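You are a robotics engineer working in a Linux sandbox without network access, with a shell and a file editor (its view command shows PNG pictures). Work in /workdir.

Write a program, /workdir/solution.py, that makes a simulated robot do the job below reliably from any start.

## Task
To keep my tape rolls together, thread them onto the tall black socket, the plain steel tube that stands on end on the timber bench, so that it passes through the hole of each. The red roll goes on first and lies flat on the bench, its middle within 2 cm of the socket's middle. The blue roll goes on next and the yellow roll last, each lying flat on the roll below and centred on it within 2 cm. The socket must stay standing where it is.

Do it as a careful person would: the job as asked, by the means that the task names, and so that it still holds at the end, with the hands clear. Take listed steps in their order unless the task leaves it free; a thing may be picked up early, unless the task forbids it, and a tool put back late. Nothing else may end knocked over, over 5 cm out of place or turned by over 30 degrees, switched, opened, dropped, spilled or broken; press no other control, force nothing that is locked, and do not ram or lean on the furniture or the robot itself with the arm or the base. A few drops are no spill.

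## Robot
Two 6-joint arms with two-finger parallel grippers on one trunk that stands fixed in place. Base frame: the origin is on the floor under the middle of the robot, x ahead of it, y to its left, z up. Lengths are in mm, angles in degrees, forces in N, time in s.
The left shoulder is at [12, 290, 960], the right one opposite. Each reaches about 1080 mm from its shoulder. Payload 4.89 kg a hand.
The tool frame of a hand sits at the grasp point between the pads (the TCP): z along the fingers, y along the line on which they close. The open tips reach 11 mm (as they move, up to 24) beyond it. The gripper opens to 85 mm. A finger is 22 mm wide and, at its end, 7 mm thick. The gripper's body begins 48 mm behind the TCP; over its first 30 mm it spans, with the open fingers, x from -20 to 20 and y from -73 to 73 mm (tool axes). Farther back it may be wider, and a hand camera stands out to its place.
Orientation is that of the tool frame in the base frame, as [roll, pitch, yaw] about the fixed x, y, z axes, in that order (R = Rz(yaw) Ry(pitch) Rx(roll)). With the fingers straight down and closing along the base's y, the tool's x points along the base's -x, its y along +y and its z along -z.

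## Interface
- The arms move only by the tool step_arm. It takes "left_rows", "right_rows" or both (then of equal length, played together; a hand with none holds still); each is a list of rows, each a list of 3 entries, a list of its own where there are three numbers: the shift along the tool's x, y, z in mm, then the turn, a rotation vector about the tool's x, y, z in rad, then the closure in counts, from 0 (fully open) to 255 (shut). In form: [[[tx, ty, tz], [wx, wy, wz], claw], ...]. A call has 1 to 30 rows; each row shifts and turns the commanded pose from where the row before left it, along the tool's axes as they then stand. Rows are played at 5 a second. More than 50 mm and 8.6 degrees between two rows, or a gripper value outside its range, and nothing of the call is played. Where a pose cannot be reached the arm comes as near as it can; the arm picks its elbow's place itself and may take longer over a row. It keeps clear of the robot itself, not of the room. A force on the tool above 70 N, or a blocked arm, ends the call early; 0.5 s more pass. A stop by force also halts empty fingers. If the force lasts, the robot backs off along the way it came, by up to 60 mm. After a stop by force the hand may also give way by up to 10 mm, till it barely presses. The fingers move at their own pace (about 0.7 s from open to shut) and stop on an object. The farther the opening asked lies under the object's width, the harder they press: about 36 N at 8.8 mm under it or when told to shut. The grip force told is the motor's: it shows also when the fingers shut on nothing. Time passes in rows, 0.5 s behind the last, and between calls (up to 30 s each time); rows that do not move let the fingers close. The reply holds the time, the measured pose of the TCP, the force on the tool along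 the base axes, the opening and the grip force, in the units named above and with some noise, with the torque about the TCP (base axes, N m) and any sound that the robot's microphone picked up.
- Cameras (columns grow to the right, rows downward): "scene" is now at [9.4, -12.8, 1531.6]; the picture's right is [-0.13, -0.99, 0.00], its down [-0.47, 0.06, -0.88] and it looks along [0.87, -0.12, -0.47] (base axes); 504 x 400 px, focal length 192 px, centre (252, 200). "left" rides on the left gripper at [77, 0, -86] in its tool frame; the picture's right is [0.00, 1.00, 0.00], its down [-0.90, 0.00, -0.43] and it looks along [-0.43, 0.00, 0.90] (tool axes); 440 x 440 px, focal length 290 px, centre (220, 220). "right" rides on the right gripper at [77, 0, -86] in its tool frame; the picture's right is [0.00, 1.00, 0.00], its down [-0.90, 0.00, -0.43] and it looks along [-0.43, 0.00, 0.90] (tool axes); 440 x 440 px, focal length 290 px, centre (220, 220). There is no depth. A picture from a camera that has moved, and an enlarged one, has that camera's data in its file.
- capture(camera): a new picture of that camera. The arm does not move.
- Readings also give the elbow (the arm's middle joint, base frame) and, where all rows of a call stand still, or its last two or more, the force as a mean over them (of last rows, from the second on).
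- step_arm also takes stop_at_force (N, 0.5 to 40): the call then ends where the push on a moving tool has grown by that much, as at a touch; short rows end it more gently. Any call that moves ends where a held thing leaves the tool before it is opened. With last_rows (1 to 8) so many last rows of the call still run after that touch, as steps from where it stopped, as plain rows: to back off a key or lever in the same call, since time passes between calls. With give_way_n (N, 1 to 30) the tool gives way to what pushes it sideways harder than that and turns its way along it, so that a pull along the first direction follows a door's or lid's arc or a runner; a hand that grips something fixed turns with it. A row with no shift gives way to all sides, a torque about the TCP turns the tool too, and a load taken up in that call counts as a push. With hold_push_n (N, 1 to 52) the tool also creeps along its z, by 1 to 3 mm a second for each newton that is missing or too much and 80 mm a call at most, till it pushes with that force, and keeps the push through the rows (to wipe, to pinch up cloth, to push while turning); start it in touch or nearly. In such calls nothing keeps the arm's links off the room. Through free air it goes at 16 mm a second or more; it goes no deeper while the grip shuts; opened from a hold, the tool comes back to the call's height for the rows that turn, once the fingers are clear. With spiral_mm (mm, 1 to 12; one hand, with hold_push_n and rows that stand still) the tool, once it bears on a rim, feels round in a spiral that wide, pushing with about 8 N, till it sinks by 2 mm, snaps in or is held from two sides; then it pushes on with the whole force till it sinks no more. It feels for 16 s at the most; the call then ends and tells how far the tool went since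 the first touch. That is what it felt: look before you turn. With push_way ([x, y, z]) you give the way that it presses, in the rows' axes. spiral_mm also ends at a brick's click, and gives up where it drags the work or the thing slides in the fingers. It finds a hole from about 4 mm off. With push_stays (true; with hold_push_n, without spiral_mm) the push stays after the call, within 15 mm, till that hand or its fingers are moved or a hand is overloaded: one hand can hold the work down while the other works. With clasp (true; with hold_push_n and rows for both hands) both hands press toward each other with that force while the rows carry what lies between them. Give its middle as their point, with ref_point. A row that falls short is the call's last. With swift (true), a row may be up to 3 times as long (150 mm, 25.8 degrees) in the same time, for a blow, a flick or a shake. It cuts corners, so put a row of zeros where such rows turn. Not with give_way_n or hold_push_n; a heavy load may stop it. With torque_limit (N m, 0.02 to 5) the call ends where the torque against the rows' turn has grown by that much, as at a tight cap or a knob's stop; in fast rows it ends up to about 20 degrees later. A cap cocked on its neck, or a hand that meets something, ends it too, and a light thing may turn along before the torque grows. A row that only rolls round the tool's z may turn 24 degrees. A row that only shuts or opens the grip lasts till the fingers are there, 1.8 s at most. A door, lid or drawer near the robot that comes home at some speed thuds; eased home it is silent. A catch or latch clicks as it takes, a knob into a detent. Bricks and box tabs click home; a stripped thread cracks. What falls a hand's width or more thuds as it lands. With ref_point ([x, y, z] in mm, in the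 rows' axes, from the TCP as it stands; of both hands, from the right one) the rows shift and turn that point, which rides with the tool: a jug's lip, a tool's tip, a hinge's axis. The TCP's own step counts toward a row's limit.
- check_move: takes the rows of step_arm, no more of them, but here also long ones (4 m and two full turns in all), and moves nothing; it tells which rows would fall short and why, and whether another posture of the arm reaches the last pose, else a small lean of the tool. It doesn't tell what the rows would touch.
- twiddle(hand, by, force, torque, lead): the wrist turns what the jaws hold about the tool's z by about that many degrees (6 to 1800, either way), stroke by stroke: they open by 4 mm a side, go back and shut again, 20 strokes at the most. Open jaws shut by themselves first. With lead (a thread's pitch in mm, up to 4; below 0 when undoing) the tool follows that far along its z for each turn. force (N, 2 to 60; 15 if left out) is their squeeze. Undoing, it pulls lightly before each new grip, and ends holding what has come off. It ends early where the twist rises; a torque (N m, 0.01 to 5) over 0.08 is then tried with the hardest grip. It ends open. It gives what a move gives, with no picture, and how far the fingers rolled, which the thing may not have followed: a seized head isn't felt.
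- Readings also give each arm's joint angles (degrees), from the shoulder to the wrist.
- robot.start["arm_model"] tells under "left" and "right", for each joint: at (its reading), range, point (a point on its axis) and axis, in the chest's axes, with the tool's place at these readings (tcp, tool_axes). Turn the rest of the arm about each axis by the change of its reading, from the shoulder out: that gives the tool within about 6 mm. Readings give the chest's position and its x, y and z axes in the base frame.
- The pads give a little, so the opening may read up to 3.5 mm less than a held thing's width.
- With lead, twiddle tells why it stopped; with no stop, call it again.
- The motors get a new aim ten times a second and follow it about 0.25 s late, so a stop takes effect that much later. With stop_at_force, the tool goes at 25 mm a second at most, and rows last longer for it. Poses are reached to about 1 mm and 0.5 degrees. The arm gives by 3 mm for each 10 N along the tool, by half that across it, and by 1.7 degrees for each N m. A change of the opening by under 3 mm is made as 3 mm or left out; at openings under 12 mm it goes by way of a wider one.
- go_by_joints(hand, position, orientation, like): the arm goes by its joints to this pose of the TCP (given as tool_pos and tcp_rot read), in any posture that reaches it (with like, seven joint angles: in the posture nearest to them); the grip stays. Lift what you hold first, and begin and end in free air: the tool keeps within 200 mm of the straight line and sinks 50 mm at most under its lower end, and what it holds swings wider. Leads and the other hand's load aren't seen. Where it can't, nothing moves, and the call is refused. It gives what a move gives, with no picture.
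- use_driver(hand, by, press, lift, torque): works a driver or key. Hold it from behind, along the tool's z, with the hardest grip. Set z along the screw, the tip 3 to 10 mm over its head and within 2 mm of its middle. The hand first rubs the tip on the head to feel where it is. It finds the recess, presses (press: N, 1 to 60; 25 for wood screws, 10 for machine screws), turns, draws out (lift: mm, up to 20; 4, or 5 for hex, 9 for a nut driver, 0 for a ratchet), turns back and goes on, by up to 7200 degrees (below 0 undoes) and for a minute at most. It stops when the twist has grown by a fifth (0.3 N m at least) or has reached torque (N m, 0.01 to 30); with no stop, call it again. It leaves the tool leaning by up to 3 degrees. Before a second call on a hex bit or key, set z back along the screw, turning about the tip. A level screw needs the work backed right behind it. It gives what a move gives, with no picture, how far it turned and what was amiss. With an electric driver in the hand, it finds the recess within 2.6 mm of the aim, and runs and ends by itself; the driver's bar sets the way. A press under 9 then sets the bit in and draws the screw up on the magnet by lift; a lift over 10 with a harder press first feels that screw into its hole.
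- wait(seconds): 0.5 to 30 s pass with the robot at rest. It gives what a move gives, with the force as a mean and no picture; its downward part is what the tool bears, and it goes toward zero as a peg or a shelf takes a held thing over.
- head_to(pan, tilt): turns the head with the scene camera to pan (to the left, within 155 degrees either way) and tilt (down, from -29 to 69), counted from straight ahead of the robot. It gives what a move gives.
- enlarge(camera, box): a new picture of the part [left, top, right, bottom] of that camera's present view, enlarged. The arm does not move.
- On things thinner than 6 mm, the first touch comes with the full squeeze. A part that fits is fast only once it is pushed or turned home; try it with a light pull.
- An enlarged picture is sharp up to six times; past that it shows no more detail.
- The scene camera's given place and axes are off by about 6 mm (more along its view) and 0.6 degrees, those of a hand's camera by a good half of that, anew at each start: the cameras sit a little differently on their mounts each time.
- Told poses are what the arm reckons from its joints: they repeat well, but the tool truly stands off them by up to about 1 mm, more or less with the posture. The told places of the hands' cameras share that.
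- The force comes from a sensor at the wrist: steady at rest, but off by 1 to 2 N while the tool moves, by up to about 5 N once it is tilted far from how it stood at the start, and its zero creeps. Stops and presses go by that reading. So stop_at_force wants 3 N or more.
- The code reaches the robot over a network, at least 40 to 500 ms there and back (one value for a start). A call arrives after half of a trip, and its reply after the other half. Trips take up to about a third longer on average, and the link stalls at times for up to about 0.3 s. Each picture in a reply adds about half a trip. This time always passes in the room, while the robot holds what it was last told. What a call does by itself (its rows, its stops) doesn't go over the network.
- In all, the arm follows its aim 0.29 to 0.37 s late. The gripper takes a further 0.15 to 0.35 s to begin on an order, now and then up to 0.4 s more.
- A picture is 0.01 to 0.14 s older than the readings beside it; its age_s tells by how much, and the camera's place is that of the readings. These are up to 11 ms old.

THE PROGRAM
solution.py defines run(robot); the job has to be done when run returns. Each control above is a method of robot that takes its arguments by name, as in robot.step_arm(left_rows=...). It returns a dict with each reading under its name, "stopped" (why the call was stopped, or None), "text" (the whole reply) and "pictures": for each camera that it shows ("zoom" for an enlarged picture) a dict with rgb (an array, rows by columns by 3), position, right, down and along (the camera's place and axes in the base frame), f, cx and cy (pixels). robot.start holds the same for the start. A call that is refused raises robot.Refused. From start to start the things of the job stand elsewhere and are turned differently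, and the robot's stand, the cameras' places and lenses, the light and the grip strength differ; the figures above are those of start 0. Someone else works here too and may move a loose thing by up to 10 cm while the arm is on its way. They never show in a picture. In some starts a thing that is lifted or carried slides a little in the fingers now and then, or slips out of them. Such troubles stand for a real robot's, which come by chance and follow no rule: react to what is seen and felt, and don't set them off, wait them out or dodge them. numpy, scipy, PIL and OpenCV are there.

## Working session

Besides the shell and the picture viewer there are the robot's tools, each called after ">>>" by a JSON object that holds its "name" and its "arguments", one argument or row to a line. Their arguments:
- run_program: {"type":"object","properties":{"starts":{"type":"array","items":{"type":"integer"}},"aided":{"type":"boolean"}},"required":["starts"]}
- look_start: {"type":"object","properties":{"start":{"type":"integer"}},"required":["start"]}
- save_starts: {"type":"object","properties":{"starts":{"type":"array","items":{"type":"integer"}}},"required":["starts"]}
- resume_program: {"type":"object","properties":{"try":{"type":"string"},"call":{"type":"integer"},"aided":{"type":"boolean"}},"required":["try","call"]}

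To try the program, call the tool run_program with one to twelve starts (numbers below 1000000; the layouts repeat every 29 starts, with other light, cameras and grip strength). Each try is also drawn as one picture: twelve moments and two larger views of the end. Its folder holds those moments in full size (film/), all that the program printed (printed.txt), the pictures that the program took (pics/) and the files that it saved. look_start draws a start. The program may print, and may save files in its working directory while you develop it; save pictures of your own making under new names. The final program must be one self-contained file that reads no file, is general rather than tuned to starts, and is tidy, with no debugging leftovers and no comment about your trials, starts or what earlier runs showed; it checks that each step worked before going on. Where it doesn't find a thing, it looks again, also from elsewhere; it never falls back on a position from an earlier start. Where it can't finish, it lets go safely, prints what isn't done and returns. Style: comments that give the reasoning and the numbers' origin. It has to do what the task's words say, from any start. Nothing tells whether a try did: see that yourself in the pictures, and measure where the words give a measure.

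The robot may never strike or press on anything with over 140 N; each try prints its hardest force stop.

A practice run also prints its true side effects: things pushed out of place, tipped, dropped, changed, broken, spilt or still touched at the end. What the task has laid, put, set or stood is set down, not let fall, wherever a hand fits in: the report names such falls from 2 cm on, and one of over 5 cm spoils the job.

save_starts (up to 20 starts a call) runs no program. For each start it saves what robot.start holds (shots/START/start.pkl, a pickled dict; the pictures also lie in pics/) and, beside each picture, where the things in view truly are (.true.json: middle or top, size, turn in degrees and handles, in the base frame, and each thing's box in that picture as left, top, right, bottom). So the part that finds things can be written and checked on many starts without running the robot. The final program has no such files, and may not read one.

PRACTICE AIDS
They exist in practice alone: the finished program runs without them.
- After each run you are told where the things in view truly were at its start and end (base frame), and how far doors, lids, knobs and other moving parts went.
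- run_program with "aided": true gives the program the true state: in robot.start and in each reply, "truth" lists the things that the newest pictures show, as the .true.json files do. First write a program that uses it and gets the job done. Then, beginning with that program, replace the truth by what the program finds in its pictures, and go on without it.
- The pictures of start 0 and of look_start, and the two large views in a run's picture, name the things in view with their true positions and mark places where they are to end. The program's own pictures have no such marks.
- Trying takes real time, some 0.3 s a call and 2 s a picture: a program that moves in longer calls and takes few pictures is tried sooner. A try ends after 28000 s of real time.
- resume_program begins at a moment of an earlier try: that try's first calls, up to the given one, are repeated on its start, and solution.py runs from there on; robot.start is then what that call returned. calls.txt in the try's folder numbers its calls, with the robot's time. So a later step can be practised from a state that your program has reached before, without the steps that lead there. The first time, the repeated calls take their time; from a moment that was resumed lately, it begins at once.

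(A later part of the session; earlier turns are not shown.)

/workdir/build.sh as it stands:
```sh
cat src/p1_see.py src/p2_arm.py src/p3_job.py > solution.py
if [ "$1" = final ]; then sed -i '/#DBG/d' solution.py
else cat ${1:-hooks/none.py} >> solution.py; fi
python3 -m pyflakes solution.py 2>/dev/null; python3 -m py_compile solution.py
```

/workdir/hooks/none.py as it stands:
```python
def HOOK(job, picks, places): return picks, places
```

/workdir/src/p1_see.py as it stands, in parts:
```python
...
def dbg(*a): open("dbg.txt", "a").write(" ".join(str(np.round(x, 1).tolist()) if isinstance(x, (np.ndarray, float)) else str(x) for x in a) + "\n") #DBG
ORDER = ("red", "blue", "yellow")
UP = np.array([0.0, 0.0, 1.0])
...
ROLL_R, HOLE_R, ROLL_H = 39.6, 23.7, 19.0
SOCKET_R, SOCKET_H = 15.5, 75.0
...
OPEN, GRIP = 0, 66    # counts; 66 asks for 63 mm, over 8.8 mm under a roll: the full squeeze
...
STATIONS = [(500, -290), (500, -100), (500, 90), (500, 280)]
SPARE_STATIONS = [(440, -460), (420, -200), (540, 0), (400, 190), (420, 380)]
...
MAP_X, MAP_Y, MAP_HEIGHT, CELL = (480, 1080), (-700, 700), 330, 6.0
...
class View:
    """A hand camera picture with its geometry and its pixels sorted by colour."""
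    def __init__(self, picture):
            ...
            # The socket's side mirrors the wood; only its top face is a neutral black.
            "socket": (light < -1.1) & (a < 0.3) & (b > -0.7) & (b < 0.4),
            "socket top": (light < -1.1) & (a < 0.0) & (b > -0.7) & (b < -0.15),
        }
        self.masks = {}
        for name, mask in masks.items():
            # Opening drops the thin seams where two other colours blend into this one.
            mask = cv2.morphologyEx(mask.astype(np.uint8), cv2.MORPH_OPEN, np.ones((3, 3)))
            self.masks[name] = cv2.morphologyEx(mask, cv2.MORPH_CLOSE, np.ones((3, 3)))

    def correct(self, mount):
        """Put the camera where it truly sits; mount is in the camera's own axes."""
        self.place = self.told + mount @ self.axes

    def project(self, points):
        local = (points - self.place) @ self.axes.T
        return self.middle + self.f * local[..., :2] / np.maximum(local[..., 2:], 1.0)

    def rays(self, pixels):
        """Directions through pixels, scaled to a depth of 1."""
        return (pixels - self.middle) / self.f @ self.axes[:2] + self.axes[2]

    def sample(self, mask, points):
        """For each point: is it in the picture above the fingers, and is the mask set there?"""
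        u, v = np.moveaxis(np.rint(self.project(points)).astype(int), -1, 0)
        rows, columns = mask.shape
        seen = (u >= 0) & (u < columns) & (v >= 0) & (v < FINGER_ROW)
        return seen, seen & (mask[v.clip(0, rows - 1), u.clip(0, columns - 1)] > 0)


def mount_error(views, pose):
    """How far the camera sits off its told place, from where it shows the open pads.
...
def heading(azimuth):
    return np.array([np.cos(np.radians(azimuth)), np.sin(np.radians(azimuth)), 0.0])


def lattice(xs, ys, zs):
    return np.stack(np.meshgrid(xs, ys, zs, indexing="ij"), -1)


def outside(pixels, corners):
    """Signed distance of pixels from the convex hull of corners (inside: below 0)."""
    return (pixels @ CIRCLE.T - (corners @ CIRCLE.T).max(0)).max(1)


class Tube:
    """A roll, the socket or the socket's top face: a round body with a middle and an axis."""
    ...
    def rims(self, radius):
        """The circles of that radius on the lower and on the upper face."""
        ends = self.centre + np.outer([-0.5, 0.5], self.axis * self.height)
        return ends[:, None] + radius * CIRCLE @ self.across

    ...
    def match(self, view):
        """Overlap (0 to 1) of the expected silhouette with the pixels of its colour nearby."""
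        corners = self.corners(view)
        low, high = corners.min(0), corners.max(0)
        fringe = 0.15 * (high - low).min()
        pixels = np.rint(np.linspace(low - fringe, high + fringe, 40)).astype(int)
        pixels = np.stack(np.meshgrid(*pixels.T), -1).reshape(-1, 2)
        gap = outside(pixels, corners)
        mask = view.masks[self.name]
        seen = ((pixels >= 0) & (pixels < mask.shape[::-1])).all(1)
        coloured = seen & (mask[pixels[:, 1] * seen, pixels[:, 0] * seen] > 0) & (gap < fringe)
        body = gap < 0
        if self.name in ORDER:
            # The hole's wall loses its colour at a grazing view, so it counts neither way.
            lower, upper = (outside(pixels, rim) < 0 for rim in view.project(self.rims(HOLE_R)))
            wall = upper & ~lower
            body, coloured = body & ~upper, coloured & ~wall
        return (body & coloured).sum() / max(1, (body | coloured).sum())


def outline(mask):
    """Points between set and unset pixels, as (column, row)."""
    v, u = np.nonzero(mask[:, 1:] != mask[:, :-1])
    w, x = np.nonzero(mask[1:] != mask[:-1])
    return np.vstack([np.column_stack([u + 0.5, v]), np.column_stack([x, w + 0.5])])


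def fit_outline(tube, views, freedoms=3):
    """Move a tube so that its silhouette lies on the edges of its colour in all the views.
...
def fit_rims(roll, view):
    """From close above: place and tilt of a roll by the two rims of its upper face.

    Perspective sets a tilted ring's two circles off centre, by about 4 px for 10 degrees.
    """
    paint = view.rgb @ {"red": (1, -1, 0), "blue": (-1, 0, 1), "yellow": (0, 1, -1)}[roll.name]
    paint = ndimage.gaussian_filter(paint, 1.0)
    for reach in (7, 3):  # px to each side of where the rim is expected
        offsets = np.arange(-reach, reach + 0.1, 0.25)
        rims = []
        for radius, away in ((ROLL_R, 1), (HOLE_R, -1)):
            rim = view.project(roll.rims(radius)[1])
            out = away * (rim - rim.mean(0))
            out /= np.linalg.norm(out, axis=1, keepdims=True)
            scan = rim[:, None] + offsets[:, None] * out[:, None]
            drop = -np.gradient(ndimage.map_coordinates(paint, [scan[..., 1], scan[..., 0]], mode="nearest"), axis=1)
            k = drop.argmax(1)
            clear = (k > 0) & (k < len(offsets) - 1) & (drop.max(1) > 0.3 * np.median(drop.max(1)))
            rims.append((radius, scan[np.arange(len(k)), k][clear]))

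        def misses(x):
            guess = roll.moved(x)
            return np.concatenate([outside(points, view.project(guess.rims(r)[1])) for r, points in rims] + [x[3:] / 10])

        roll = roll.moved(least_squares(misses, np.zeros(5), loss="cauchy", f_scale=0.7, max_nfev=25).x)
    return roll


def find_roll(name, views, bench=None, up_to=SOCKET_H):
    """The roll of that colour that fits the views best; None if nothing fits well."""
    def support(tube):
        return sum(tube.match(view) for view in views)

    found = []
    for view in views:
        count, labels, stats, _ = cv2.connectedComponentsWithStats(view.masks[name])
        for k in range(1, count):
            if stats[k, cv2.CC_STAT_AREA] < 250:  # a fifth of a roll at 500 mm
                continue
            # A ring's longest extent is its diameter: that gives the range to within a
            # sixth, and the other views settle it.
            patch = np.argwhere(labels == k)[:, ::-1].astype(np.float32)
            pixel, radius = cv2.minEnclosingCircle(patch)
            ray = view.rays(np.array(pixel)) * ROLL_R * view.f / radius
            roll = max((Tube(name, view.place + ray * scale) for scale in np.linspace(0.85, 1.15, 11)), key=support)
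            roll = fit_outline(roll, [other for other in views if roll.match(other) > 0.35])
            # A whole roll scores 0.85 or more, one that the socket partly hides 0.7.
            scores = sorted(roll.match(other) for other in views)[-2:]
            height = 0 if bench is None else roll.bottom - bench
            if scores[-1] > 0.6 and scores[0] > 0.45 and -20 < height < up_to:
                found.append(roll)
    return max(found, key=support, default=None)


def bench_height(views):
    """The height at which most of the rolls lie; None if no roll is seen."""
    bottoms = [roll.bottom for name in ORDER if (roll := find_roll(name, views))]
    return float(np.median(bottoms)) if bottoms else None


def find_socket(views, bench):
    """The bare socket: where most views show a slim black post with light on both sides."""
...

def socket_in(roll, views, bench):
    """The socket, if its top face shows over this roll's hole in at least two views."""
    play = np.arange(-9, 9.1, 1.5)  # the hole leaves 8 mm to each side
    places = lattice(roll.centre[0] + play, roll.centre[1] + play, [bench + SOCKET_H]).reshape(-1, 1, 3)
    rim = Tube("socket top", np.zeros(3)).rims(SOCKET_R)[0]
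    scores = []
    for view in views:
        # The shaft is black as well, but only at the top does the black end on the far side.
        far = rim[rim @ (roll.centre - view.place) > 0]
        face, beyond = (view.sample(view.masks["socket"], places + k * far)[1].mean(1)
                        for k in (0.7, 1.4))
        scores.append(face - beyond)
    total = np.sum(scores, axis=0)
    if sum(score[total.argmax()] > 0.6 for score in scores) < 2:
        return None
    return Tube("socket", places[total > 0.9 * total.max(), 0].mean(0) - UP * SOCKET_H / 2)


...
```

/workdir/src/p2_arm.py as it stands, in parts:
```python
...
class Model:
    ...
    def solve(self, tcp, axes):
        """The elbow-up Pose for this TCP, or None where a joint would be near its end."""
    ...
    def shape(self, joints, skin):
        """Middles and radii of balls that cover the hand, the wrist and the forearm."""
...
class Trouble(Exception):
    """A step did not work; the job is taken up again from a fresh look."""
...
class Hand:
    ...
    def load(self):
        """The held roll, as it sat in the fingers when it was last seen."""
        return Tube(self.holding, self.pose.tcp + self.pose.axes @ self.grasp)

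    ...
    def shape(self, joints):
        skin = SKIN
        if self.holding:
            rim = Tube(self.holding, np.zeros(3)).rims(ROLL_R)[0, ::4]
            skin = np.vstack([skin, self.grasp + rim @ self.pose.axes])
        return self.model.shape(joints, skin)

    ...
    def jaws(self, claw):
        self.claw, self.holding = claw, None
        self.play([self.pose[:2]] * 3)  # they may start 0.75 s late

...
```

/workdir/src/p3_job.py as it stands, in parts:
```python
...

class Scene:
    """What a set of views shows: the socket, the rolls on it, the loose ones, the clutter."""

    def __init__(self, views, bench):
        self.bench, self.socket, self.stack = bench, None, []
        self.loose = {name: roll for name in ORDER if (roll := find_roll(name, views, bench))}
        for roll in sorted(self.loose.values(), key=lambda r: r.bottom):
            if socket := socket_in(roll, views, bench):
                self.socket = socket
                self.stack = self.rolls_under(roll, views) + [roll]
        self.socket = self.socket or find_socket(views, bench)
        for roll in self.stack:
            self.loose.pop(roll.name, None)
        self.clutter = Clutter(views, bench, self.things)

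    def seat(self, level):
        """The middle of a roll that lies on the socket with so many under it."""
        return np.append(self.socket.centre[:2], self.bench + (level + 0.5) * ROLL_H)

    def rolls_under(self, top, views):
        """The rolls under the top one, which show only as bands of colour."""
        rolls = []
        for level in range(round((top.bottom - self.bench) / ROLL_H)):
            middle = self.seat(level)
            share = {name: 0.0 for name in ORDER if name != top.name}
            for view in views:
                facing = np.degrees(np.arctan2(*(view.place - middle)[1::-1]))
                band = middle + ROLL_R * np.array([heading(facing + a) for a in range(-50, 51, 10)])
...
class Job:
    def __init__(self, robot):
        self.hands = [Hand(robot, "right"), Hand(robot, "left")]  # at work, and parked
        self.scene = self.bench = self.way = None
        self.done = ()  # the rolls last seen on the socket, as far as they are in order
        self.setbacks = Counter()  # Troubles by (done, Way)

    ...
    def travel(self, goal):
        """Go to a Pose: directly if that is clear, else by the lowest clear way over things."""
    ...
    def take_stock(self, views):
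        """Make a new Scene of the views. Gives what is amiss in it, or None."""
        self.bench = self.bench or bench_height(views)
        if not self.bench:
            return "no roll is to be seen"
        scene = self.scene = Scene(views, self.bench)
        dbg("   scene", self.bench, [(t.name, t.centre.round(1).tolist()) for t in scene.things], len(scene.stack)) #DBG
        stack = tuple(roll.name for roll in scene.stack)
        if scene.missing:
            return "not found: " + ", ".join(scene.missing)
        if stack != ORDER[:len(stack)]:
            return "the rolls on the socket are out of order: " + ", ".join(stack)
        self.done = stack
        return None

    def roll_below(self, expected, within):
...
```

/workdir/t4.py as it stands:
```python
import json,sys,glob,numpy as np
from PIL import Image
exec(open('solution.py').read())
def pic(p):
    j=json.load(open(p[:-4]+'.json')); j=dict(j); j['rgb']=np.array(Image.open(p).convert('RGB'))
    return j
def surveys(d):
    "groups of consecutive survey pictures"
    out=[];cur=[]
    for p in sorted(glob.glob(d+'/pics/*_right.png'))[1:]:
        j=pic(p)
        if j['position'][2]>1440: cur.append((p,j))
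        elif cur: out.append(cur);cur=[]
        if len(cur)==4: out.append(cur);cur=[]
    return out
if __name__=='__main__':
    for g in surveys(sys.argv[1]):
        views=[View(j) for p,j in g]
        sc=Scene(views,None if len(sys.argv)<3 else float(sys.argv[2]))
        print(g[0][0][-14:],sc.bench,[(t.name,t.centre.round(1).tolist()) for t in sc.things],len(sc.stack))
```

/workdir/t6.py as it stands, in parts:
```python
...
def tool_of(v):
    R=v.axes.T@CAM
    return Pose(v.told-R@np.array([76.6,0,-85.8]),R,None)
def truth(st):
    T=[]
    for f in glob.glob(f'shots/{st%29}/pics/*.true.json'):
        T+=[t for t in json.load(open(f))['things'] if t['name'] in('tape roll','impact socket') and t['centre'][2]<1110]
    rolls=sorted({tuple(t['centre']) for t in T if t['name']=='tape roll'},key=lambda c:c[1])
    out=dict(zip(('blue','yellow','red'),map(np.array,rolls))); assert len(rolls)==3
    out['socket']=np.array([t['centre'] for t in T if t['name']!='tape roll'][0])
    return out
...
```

```bash
cd /workdir && for d in runs/015*; do echo == $d; grep -v "travel\|   top\|mount" $d/dbg.txt | sed 's/the commanded pose is now the measured one//; s/: the held thing left the tool;//; s/^   plan \([a-z]*\).*/   plan \1/' | cut -c1-200 | grep -A9 STAGE; done; ls runs/015_start9/pics | grep png | tr '\n' ' '
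```

```text
== runs/015_start0
STAGE [690.4, -34.3, 1106.0] 320.0
TROUBLE staged landing 95.9 [687.6, -35.0, 1114.9]
   scene 1069.5 [('red', [696.7, -35.9, 1088.5]), ('blue', [792.6, -166.7, 1078.4]), ('yellow', [649.0, 0.3, 1081.2])] 0
   scene 1069.5 [('red', [696.6, -35.9, 1089.7]), ('blue', [792.5, -166.6, 1078.8]), ('yellow', [649.3, 0.3, 1080.6])] 0
   scene 1069.5 [('red', [696.3, -36.1, 1089.9]), ('blue', [792.0, -166.7, 1079.1]), ('yellow', [649.1, 0.1, 1080.5])] 0
   scene 1069.5 [('red', [696.2, -36.1, 1089.6]), ('blue', [791.8, -166.8, 1079.3]), ('yellow', [649.0, 0.0, 1079.9]), ('socket', [748.5, -18.6, 1107.0])] 0
   plan red
   see red [694.7, -35.0, 1091.9] 11.3 0.8
   see red [695.5, -35.6, 1091.5] 18.5 0.9
   grip 80.5 36.6 [693.4, -34.3, 1100.9]
--
STAGE [697.0, -60.2, 1105.0] 220.3
TROUBLE staged landing 338.6 [695.0, -59.7, 1113.8]
   scene 1069.5 [('blue', [696.3, -65.5, 1093.1]), ('yellow', [649.8, -0.1, 1080.8])] 0
   scene 1069.5 [('blue', [696.8, -65.2, 1091.8]), ('yellow', [649.8, 0.1, 1080.2]), ('red', [749.3, -17.3, 1080.3]), ('socket', [746.0, -18.1, 1107.0])] 1
   plan blue
   see blue [697.4, -65.3, 1090.9] 16.7 1.0
   see blue [697.5, -65.4, 1089.9] 16.1 1.0
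   grip 81.5 35.8 [696.5, -67.8, 1099.6]
   see blue [697.5, -64.3, 1090.0] 17.0 1.0
   see blue [746.3, -17.4, 1181.9] 14.1 1.0
== runs/015_start3
STAGE [688.5, -119.8, 1105.2] 308.9
TROUBLE staged landing 57.3 [686.3, -119.0, 1114.0]
   scene 1069.7 [('red', [690.4, -118.1, 1087.9]), ('blue', [809.1, -278.4, 1080.1]), ('yellow', [651.6, -74.4, 1079.6]), ('socket', [908.4, -96.5, 1107.2])] 0
   plan red
   see red [689.7, -120.5, 1090.4] 19.4 0.9
   see red [689.4, -120.4, 1090.4] 18.8 1.0
   grip 79.7 27.7 [687.2, -118.2, 1099.2]
   see red [689.2, -120.6, 1090.8] 18.8 0.9
   see red [908.1, -96.2, 1183.9] 18.3 1.0
TROUBLE the red roll hangs askew in the fingers 101.3 [905.1, -95.7, 1192.6]
--
STAGE [890.2, -39.9, 1105.2] 103.5
TROUBLE staged landing 224.8 [887.5, -40.0, 1114.7]
   scene 1069.7 [('blue', [884.8, -36.9, 1097.1]), ('yellow', [651.5, -74.5, 1079.6]), ('red', [907.5, -97.4, 1079.4]), ('socket', [905.0, -96.5, 1107.2])] 1
   plan blue
   see blue [889.9, -39.2, 1090.8] 17.6 1.0
   see blue [889.6, -39.4, 1090.4] 18.2 1.0
   grip 81.3 27.4 [887.8, -37.7, 1099.9]
   see blue [889.9, -41.3, 1090.3] 12.2 0.9
   see blue [904.6, -96.9, 1182.1] 18.2 1.0
TROUBLE the blue roll hangs askew in the fingers 268.7 [902.5, -96.6, 1191.9]
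== runs/015_start8
STAGE [675.5, -31.7, 1106.6] 318.6
TROUBLE staged landing 59.3 [672.6, -31.6, 1115.1]
   scene 1071.1 [('red', [678.2, -35.2, 1091.0]), ('blue', [797.8, -98.3, 1080.5]), ('yellow', [636.1, 2.9, 1080.1]), ('socket', [816.9, 36.8, 1108.6])] 0
   plan red
   see red [676.8, -36.6, 1091.8] 19.3 0.9
   see red [676.4, -36.9, 1091.9] 19.1 1.0
   grip 79.9 24.1 [674.3, -34.9, 1100.8]
   see red [676.4, -37.0, 1091.8] 19.1 0.9
   see red [811.3, 37.3, 1186.7] 3.6 0.7
TROUBLE the red roll is not where it was 104.7 [813.7, 36.7, 1193.1]
--
STAGE [774.1, 86.7, 1106.6] 128.3
TROUBLE staged landing 231.0 [771.8, 86.7, 1115.1]
   scene 1071.1 [('blue', [774.9, 91.0, 1091.1]), ('yellow', [636.6, 2.5, 1080.2]), ('red', [815.8, 36.0, 1079.4]), ('socket', [813.9, 36.8, 1108.6])] 1
   plan blue
   see blue [773.8, 89.9, 1090.2] 16.5 1.0
   see blue [773.3, 89.7, 1090.0] 16.5 1.0
   grip 80.3 24.7 [771.4, 90.9, 1098.5]
   see blue [773.4, 89.6, 1090.1] 16.6 1.0
   see blue [814.6, 36.5, 1184.4] 3.0 1.0
   down True [811.4, 36.8, 1109.5] 1.7
== runs/015_start9
STAGE [642.1, 86.5, 1106.1] 112.7
TROUBLE staged landing 52.5 [639.2, 85.0, 1114.9]
   scene 1070.5 [('red', [641.1, 89.1, 1093.5]), ('blue', [769.7, -118.6, 1079.9]), ('yellow', [662.2, 38.7, 1078.9]), ('socket', [878.3, -0.2, 1108.0])] 0
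   plan red
   see red [641.1, 87.8, 1092.8] 19.8 1.0
   see red [640.9, 87.9, 1092.7] 19.8 1.0
   grip 80.3 28.9 [638.9, 90.2, 1101.9]
   see red [641.8, 86.0, 1092.7] 9.4 1.0
   see red [881.4, -0.6, 1184.5] 9.1 0.9
   see red [877.1, -1.4, 1184.0] 9.0 0.9
--
STAGE [815.6, -7.4, 1106.0] 186.8
TROUBLE staged landing 158.3 [814.1, -8.1, 1115.4]
   scene 1070.5 [('blue', [810.9, -5.8, 1094.5]), ('yellow', [661.4, 38.5, 1080.7])] 0
   scene 1070.5 [('blue', [811.8, -5.9, 1094.2]), ('yellow', [661.4, 38.5, 1080.5])] 0
   scene 1070.5 [('blue', [812.6, -6.4, 1094.8]), ('yellow', [661.8, 38.2, 1080.5])] 0
   scene 1070.5 [('blue', [813.4, -6.7, 1095.3]), ('yellow', [662.4, 37.7, 1080.3])] 0
   scene 1070.5 [('blue', [813.6, -7.8, 1097.5]), ('yellow', [663.1, 36.7, 1081.2])] 0
   scene 1070.5 [('blue', [813.8, -7.7, 1097.4]), ('yellow', [663.1, 36.7, 1081.3])] 0
   scene 1070.5 [('blue', [814.0, -7.1, 1094.8]), ('yellow', [662.9, 37.1, 1080.9])] 0
   scene 1070.5 [('blue', [813.4, -6.7, 1094.6]), ('yellow', [662.4, 37.7, 1080.4])] 0
000_left.png 000_right.png 000_scene.png 005_right.png 007_right.png 010_right.png 012_right.png 015_right.png 017_right.png 022_right.png 034_right.png 036_right.png 039_right.png 041_right.png 044_right.png 046_right.png 051_right.png 056_right.png 058_right.png 061_right.png 064_right.png 068_right.png 073_right.png 076_right.png 078_right.png 080_right.png 083_right.png 085_right.png 090_right.png 100_right.png 103_right.png 105_right.png 107_right.png 110_right.png 112_right.png 114_right.png 116_right.png 119_right.png 125_left.png 127_left.png 130_left.png 132_left.png 135_left.png 137_left.png 139_left.png 141_left.png 144_left.png 147_left.png 149_left.png 151_left.png 153_left.png 155_left.png 158_left.png 160_left.png 162_left.png 164_left.png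 170_right.png 172_right.png 174_right.png 177_right.png 179_right.png 181_right.png 184_right.png 186_right.png 188_right.png 
```

```bash
cd /workdir && ls runs/015_start0/pics | grep png | head -24 | tr '\n' ' '; python3 - <<'E'
import glob
exec(open('t4.py').read().split("def surveys")[0])
def crop(p,c,r=55):
    v=View(pic(p)); u,w=np.rint(v.project(np.array(c,float))).astype(int)
    im=Image.open(p).convert('RGB').crop((u-r,w-r,u+r,w+r)).resize((300,300),Image.LANCZOS); return np.array(im)
A=[crop(f'runs/015_start9/pics/{n}_right.png',(860,-2,1100)) for n in (100,103,105,107)]
fs=sorted(glob.glob('runs/015_start0/pics/*_right.png'))
def survey_after(fs,k):
    s=[f for f in fs if int(f.split('/')[-1][:3])>k and pic(f)['position'][2]>1400]; return s[:4]
calls=open('runs/015_start0/calls.txt').read().splitlines()
def callat(t):
    import re
    for l in calls:
        m=re.findall(r'[\d.]+',l)
        if len(m)>1 and float(m[1])>=t: return int(m[0])
print(calls[:3])
B=[crop(f,(730,-20,1100),75) for f in survey_after(fs,callat(96))]
C=[crop(f,(730,-20,1100),75) for f in survey_after(fs,callat(338))]
Image.fromarray(np.vstack([np.hstack(x) for x in (A,B,C)])).save('v/a.png')
E
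```

```text
000_left.png 000_right.png 000_scene.png 005_right.png 007_right.png 010_right.png 012_right.png 015_right.png 017_right.png 023_right.png 029_right.png 032_right.png 034_right.png 037_right.png 040_right.png 042_right.png 048_right.png 059_right.png 061_right.png 064_right.png 066_right.png 069_right.png 071_right.png 074_right.png ['1 5.7 s step_arm', '2 12.3 s step_arm', '3 12.6 s capture']
```

View /workdir/v/a.png

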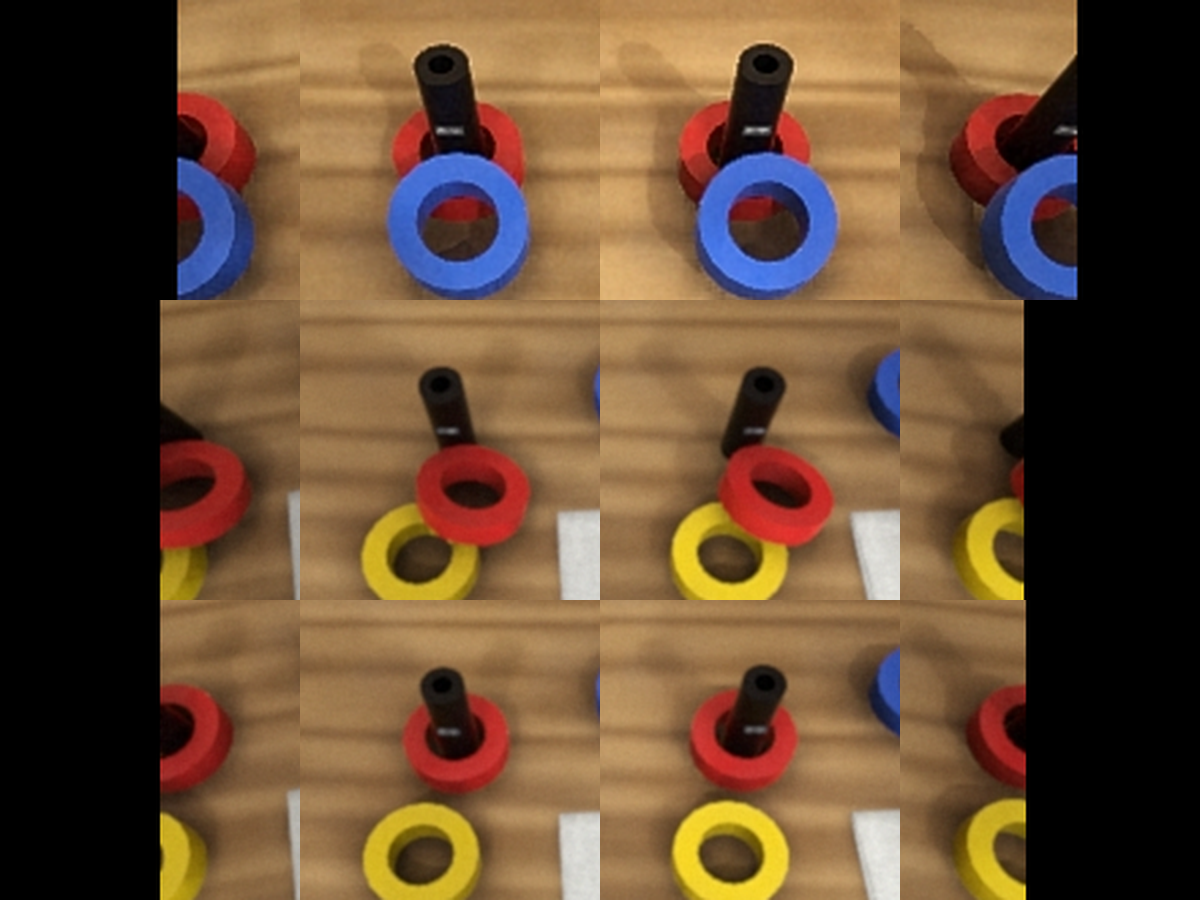

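```bash
cd /workdir && cat > t13.py <<'E'
"""replay the surveys of recorded runs (either hand), chaining scenes as the program does"""
import sys,glob,json,inspect,numpy as np
import t4
from t4 import *
from t6 import tool_of, truth
from multiprocessing import Pool
def groups(d):
    out=[];cur=[];kind=None
    for p in sorted(glob.glob(d+'/pics/*t.png')):
        if '/000_' in p: continue
        j=pic(p); hand=p.split('_')[-1][:-4]; s=1 if hand=='right' else -1
        v=View.__new__(View); v.axes=np.array([j['right'],j['down'],j['along']]); v.told=np.array(j['position'])
        t=tool_of(v).tcp
        k=next((i for i,S in enumerate((STATIONS,SPARE_STATIONS)) if min(np.linalg.norm(t-[x,y*s,1350]) for x,y in S)<8),None)
        if k is None or (k,hand)!=kind: cur=[]
        kind=(k,hand)
        if k is None: continue
        cur.append((p,j))
        if len(cur)==4+k:
            if k==0: out.append((hand,cur))
            cur=[]
    return out
def surveys(d):
    mounts={}
    for hand,g in groups(d):
        views=[View(j) for p,j in g]
        if hand not in mounts: mounts[hand]=mount_error(views,tool_of(views[-1]))[0]
        for v in views: v.correct(mounts[hand])
        yield g[0][0].split('/')[-1][:5],views
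def one(d):
    t4.Clutter=lambda *a:True
    bench=None; rows=[]; known={}
    for n,views in surveys(d):
        bench=bench or bench_height(views)
        sc=Scene(views,bench,known) if len(inspect.signature(Scene).parameters)>2 else Scene(views,bench)
        known.update({t.name:t for t in sc.things})
        rows.append((d,n,bench,[t.name for t in sc.stack],sc.missing,{t.name:t.centre for t in sc.things}))
    return rows
if __name__=='__main__':
    with Pool() as P: rows=sum(P.map(one,sorted(sum((glob.glob(a) for a in sys.argv[2:]),[]))),[])
    import pickle,os
    pickle.dump(rows,open(f'v/{sys.argv[1]}.pkl','wb'))
    base={(r[0],r[1]):r for r in pickle.load(open('v/base.pkl','rb'))}
    for r in rows:
        b=base.get((r[0],r[1]))
        diff=b and (b[3]!=r[3] or b[4]!=r[4] or any(np.linalg.norm(b[5][k]-r[5][k])>4.5 for k in r[5] if k in b[5]))
        if r[4] or diff:
            print(r[0][5:],r[1],r[3],'MISSING' if r[4] else '',r[4],{k:v.round().astype(int).tolist() for k,v in r[5].items()})
            if diff: print('      was',b[3],b[4],{k:v.round().astype(int).tolist() for k,v in b[5].items()})
    print(len(rows),'surveys')
E
sh build.sh; nproc; time python3 t13.py base 'runs/009*' 'runs/01[01345]*'
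cat > t14.py <<'E'
from t13 import *
for n,views in surveys('runs/015_start0'):
    if n>='059' and n<'070':
        t=Tube('socket',(749,-19,1107)); print(n,[round(t.match(v),2) for v in views])
        print(find_socket(views,1069.5))
        tiles=[]
        for v in views:
            im=v.rgb.copy(); im[v.masks['socket']>0]=(0,255,0); tiles.append(im[:260].astype(np.uint8))
        Image.fromarray(np.vstack([np.hstack(tiles[:2]),np.hstack(tiles[2:])])).save('v/a.png')
        bench=1069.5
        places = lattice(np.arange(*MAP_X, 5.0), np.arange(*MAP_Y, 5.0), [bench]).reshape(-1, 1, 3)
        axis = places + np.outer(np.linspace(5, SOCKET_H - 2, 5), UP)
        votes = np.zeros(len(places))
        for view in views:
            side = np.cross(axis - view.place, UP)
            side /= np.linalg.norm(side, axis=-1, keepdims=True) + 1e-9
            dark = [view.sample(view.masks["socket"], axis + side * SOCKET_R * k)[1].mean(1) for k in (-1.6, -0.6, 0.6, 1.6)]
            votes += np.clip(np.minimum(dark[1], dark[2]) - np.maximum(dark[0], dark[3]), 0, None)
        for k in np.argsort(-votes)[:8]: print(places[k,0],votes[k])
E
python3 t14.py
```

```text
2
015_start0 059_r [] MISSING ['socket'] {'red': [697, -36, 1088], 'blue': [793, -167, 1078], 'yellow': [649, 0, 1081]}
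015_start0 086_l [] MISSING ['socket'] {'red': [695, -36, 1086], 'blue': [791, -167, 1078], 'yellow': [649, -1, 1079]}
015_start0 180_r [] MISSING ['socket', 'red'] {'blue': [697, -66, 1093], 'yellow': [650, 0, 1081]}
015_start9 100_r [] MISSING ['socket', 'red'] {'blue': [811, -5, 1095], 'yellow': [662, 39, 1081]}
015_start9 125_l [] MISSING ['socket', 'red'] {'blue': [815, -7, 1096], 'yellow': [663, 37, 1081]}
015_start9 147_l [] MISSING ['socket', 'red'] {'blue': [814, -7, 1097], 'yellow': [664, 37, 1080]}
015_start9 170_r [] MISSING ['socket', 'red'] {'blue': [812, -5, 1094], 'yellow': [662, 39, 1080]}
230 surveys
059_r [np.float64(0.1), np.float64(0.5), np.float64(0.55), np.float64(0.11)]
None
[ 755.   -20.  1069.5] 1.2
[ 750.   -20.  1069.5] 1.2
[ 745.   -20.  1069.5] 0.8
[ 755.   -15.  1069.5] 0.8
[ 770.   -15.  1069.5] 0.8
[ 770.   -25.  1069.5] 0.8
[ 760.   -20.  1069.5] 0.6
[ 760.   -15.  1069.5] 0.6
real	2m13.864s
user	4m17.084s
sys	0m2.734s
```

View /workdir/v/a.png

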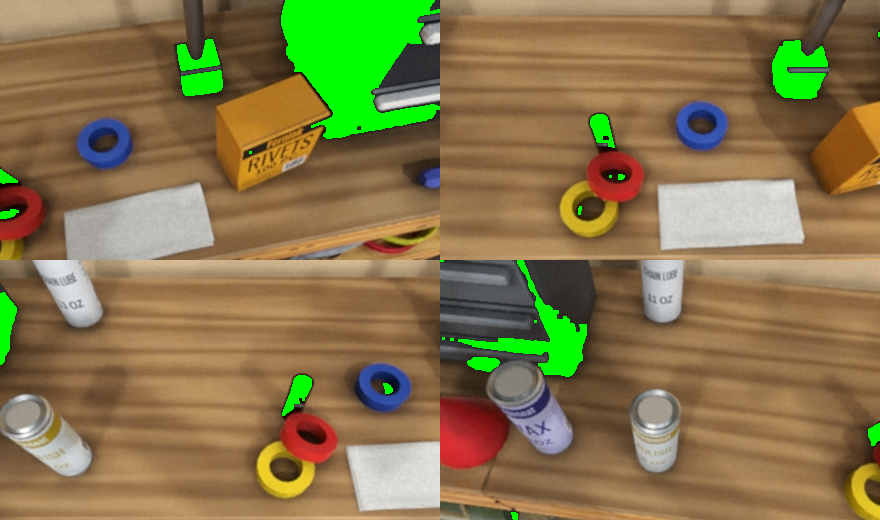

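```bash
cd /workdir && cp -r src src_v2 && python3 - <<'E'
s=open('src/p1_see.py').read()
def rep(a,b):
    global s
    assert s.count(a)==1,a
    s=s.replace(a,b)
rep('''            self.masks[name] = cv2.morphologyEx(mask, cv2.MORPH_CLOSE, np.ones((3, 3)))
''','''            self.masks[name] = cv2.morphologyEx(mask, cv2.MORPH_CLOSE, np.ones((3, 3)))
        self.masks["any roll"] = np.max([self.masks[name] for name in ORDER], axis=0)
''')
old=s[s.index("        mask = view.masks[self.name]\n"):s.index("def outline(mask)")]
rep(old,'''        seen = ((pixels >= 0) & (pixels < view.rgb.shape[1::-1])).all(1)
        u, v = pixels.T * seen
        coloured = seen & (view.masks[self.name][v, u] > 0) & (gap < fringe)
        body, least = gap < 0, 1
        if self.name in ORDER:
            # The hole's wall loses its colour at a grazing view, so it counts neither way.
            lower, upper = (outside(pixels, rim) < 0 for rim in view.project(self.rims(HOLE_R)))
            wall = upper & ~lower
            body, coloured = body & ~upper, coloured & ~wall
            # Nor does what another roll covers, up to half of the whole.
            least += body.sum() / 2
            body &= coloured | ~seen | (view.masks["any roll"][v, u] == 0)
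        return (body & coloured).sum() / max(least, (body | coloured).sum())


''')
old=s[s.index("def find_roll("):s.index("def bench_height(")]
rep(old,'''def find_roll(name, views, bench=None, up_to=SOCKET_H, guesses=()):
    """The roll of that colour that fits the views best; None if nothing fits well.

    Each patch of the colour is tried, and each of the guesses.
    """
    def support(tube):
        return sum(tube.match(view) for view in views)

    guesses, found = list(guesses), []
    for view in views:
        count, labels, stats, _ = cv2.connectedComponentsWithStats(view.masks[name])
        for k in range(1, count):
            if stats[k, cv2.CC_STAT_AREA] < 250:  # a fifth of a roll at 500 mm
                continue
            # A ring's longest extent is its diameter: that gives the range to within a
            # sixth, and the other views settle it.
            patch = np.argwhere(labels == k)[:, ::-1].astype(np.float32)
            pixel, radius = cv2.minEnclosingCircle(patch)
            ray = view.rays(np.array(pixel)) * ROLL_R * view.f / radius
            places = view.place + np.outer(np.linspace(0.85, 1.15, 11), ray)
            guesses.append(max((Tube(name, place) for place in places), key=support))
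    for guess in guesses:
        roll = fit_outline(guess, [view for view in views if guess.match(view) > 0.35])
        # A whole roll scores 0.85 or more, one that the socket partly hides 0.7.
        scores = sorted(roll.match(view) for view in views)[-2:]
        height = 0 if bench is None else roll.bottom - bench
        if scores[-1] > 0.6 and scores[0] > 0.45 and -20 < height < up_to:
            found.append(roll)
    return max(found, key=support, default=None)


''')
old=s[s.index("def socket_in("):s.index("    rim = Tube(\"socket top\", np.zeros(3))")]
rep(old,'''def socket_at(place, views, bench):
    """The socket, if its top face shows over this place in at least two views."""
    play = np.arange(-9, 9.1, 1.5)  # a roll's hole leaves 8 mm to each side
    places = lattice(place[0] + play, place[1] + play, [bench + SOCKET_H]).reshape(-1, 1, 3)
''')
rep("rim @ (roll.centre - view.place)","rim @ (place - view.place)")
open('src/p1_see.py','w').write(s)

s=open('src/p3_job.py').read()
old=s[s.index("class Scene:"):s.index("        for roll in self.stack:\n")]
rep(old,'''class Scene:
    """What a set of views shows: the socket, the rolls on it, the loose ones, the clutter.

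    earlier holds the things by name as this job last saw them. A roll that has slipped may
    half cover one of them; then these tell where to look, and the new views must agree.
    """

    def __init__(self, views, bench, earlier):
        self.bench, self.socket, self.stack, self.loose = bench, None, [], {}
        for name in ORDER:
            if roll := find_roll(name, views, bench, guess=earlier.get(name)):
                self.loose[name] = roll
        for roll in sorted(self.loose.values(), key=lambda r: r.bottom):
            if socket := socket_at(roll.centre, views, bench):
                self.socket = socket
                self.stack = self.rolls_under(roll, views) + [roll]
        self.socket = self.socket or find_socket(views, bench)
        if not self.socket and "socket" in earlier:
            self.socket = socket_at(earlier["socket"].centre, views, bench)
''')
rep('''        scene = self.scene = Scene(views, self.bench)
''','''        scene = self.scene = Scene(views, self.bench, self.seen)
        self.seen.update({thing.name: thing for thing in scene.things})
''')
rep('''        self.setbacks = Counter()''','''        self.seen = {}  # each thing by its name, where it was last seen
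        self.setbacks = Counter()''')
rep('''            return "the rolls on the socket are out of order: " + ", ".join(stack)
''','''            return "the rolls on the socket are out of order: " + ", ".join(stack)
        if stack and scene.stack[-1].centre[2] > scene.seat(len(stack) - 1)[2] + ROLL_H / 2:
            return f"the {stack[-1]} roll has not come down along the socket"
''')
open('src/p3_job.py','w').write(s)
s=open('src/p1_see.py').read()
rep("up_to=SOCKET_H, guesses=()):","up_to=SOCKET_H, guess=None):")
rep("Each patch of the colour is tried, and each of the guesses.","Each patch of the colour is tried, and the guess if there is one.")
rep("    guesses, found = list(guesses), []\n","    candidates, found = [guess] if guess else [], []\n")
rep("            guesses.append(max(","            candidates.append(max(")
rep('''    for guess in guesses:
        roll = fit_outline(guess, [view for view in views if guess.match(view) > 0.35])
''','''    for roll in candidates:
        roll = fit_outline(roll, [view for view in views if roll.match(view) > 0.35])
''')
open('src/p1_see.py','w').write(s)
E
sh build.sh; time python3 t13.py new 'runs/009*' 'runs/01[01345]*'
```

```text
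015_start0 059_r []  [] {'red': [697, -36, 1088], 'blue': [793, -167, 1078], 'yellow': [649, 0, 1081], 'socket': [746, -18, 1107]}
      was [] ['socket'] {'red': [697, -36, 1088], 'blue': [793, -167, 1078], 'yellow': [649, 0, 1081]}
015_start0 086_l []  [] {'red': [695, -36, 1086], 'blue': [791, -167, 1078], 'yellow': [649, -1, 1076], 'socket': [744, -20, 1107]}
      was [] ['socket'] {'red': [695, -36, 1086], 'blue': [791, -167, 1078], 'yellow': [649, -1, 1079]}
015_start0 180_r ['red']  [] {'blue': [697, -66, 1093], 'yellow': [650, 0, 1081], 'red': [749, -18, 1080], 'socket': [747, -19, 1107]}
      was [] ['socket', 'red'] {'blue': [697, -66, 1093], 'yellow': [650, 0, 1081]}
015_start9 100_r ['red']  [] {'blue': [811, -5, 1095], 'yellow': [662, 39, 1081], 'red': [877, 1, 1081], 'socket': [875, 0, 1108]}
      was [] ['socket', 'red'] {'blue': [811, -5, 1095], 'yellow': [662, 39, 1081]}
015_start9 125_l ['red']  [] {'blue': [815, -7, 1096], 'yellow': [663, 37, 1081], 'red': [878, -1, 1081], 'socket': [879, -2, 1108]}
      was [] ['socket', 'red'] {'blue': [815, -7, 1096], 'yellow': [663, 37, 1081]}
015_start9 147_l ['red']  [] {'blue': [814, -7, 1097], 'yellow': [664, 37, 1080], 'red': [877, -1, 1082], 'socket': [879, -2, 1108]}
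      was [] ['socket', 'red'] {'blue': [814, -7, 1097], 'yellow': [664, 37, 1080]}
015_start9 170_r ['red']  [] {'blue': [813, -5, 1094], 'yellow': [662, 39, 1080], 'red': [877, 1, 1080], 'socket': [875, 0, 1108]}
      was [] ['socket', 'red'] {'blue': [812, -5, 1094], 'yellow': [662, 39, 1080]}
230 surveys
real	2m21.841s
user	4m33.285s
sys	0m2.696s
```

```bash
cd /workdir && cat > t15.py <<'E'
"""close views: tilt fits, and the capture range of the socket's top"""
from t13 import *
def close(d):
    mounts={}
    for hand,g in groups(d):
        if hand not in mounts:
            views=[View(j) for p,j in g]; mounts[hand]=mount_error(views,tool_of(views[-1]))[0]
    for p in sorted(glob.glob(d+'/pics/*t.png')):
        j=pic(p); hand=p.split('_')[-1][:-4]
        if '/000_' in p or j['position'][2]>1400: continue
        v=View(j); v.correct(mounts[hand]); yield p,v,tool_of(v)
def one(d):
    out=[]
    for p,v,pose in close(d):
        c=[r for n in ORDER if (r:=find_roll(n,[v],1070,122))]
        if not c: continue
        r=min(c,key=lambda r:np.linalg.norm((r.centre-pose.tcp)*[1,1,.3]))
        a=fit_rims(r,v); b=fit_rims(fit_rims(a,v),v); c=fit_rims(fit_outline(r,[v],5),v)
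        out.append((p,r.name,[(round(x.tilt,1),round(float(x.match(v)),2),round(x.centre[2],1)) for x in (a,b,c)]))
    return out
if __name__=='__main__':
    with Pool() as P: rows=sum(P.map(one,sorted(sum((glob.glob(a) for a in sys.argv[1:]),[]))),[])
    for p,n,x in rows:
        t=[y[0] for y in x]
        if max(t)-min(t)>2.5: print(p[5:],n,[tuple(map(float,y)) for y in x])
    print(len(rows))
E
python3 t15.py 'runs/015*' 'runs/014_start4*'
```

```text
015_start0/pics/112_right.png red [(11.3, 0.85, 1091.9), (19.3, 0.89, 1091.3), (19.3, 0.89, 1091.3)]
015_start0/pics/210_right.png blue [(17.0, 0.96, 1090.0), (17.1, 0.96, 1090.0), (9.8, 0.93, 1090.4)]
015_start3/pics/136_right.png blue [(18.2, 0.98, 1090.7), (18.1, 0.98, 1090.7), (13.2, 0.95, 1090.8)]
015_start3/pics/144_right.png blue [(18.2, 0.95, 1182.5), (18.3, 0.95, 1182.5), (13.1, 0.94, 1182.5)]
015_start3/pics/147_right.png blue [(16.0, 0.96, 1090.8), (16.0, 0.96, 1090.8), (13.1, 0.94, 1091.0)]
015_start8/pics/057_right.png red [(3.6, 0.69, 1187.1), (18.8, 0.95, 1184.6), (18.8, 0.96, 1184.6)]
015_start8/pics/144_right.png blue [(16.6, 0.98, 1090.5), (16.6, 0.98, 1090.5), (3.7, 0.95, 1090.4)]
015_start8/pics/148_right.png blue [(3.0, 0.96, 1184.8), (17.1, 0.97, 1185.0), (2.8, 0.95, 1184.8)]
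015_start9/pics/046_right.png red [(19.8, 0.98, 1092.8), (19.8, 0.98, 1092.8), (11.8, 0.93, 1092.6)]
201
```

```bash
cd /workdir && python3 - <<'E'
s=open('src/p1_see.py').read()
a="    for reach in (7, 3):  # px to each side of where the rim is expected\n"
assert a in s
s=s.replace(a,"    for reach in (7, 3) * 2:  # px to each side of the expected rim; a steep tilt takes two goes\n")
open('src/p1_see.py','w').write(s)
E
sh build.sh; cat > t16.py <<'E'
from t15 import *
def one(d):
    T=truth(int(d.split('start')[1]))['socket']; out=[]
    for p,v,pose in close(d):
        if np.linalg.norm(pose.tcp[:2]-T[:2])>15 or pose.tcp[2]<1180: continue
        ref=fit_outline(Tube('socket top',(T[0]-1,T[1],1145)),[v],2)
        row=[ref.match(v)]
        for r in (8,12,16,20):
            row.append(np.mean([np.linalg.norm(fit_outline(Tube('socket top',ref.centre+r*heading(a)),[v],2).centre-ref.centre)<1 for a in range(0,360,60)]))
        out.append(row+list(ref.centre[:2]-T[:2]))
    return out
if __name__=='__main__':
    with Pool() as P: rows=np.array(sum(P.map(one,sorted(glob.glob('runs/014*'))),[]))
    print(len(rows),rows.mean(0).round(2),rows.min(0).round(2),rows.max(0).round(2))
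E
python3 t16.py; grep -h "   top" runs/014*/dbg.txt | awk '{print $NF}' | sort | uniq -c
cat > hooks/drop.py <<'E'
# each roll is let go once, in mid-carry, 10 to 90 mm short of the socket
def HOOK(job, picks, places): return picks, places
N = set()
_thread = Job.thread
def thread(self, hold):
    hand, n = self.hand, len(self.scene.stack)
    if n not in N:
        N.add(n)
        rng = np.random.default_rng(int(hand.pose.tcp[1] ** 2))
        short = rng.uniform(10, 90)
        back = (hand.pose.tcp - hold.high.tcp) * [1, 1, 0]
        p = hand.model.solve(hold.high.tcp + short * back / np.linalg.norm(back), hold.high.axes) or hold.high
        dbg("STAGE", float(short))
        self.travel(p)
        hand.jaws(OPEN)
        raise Trouble(f"staged drop {short:.0f} mm short")
    _thread(self, hold)
Job.thread = thread
E
sh build.sh hooks/drop.py
```

```text
64 [ 0.88  1.    0.99  0.98  0.32 -0.86 -0.14] [ 0.81  1.    0.83  0.83  0.   -2.3  -1.86] [0.96 1.   1.   1.   1.   0.4  1.58]
     22 0.8
     34 0.9
      8 1.0
```

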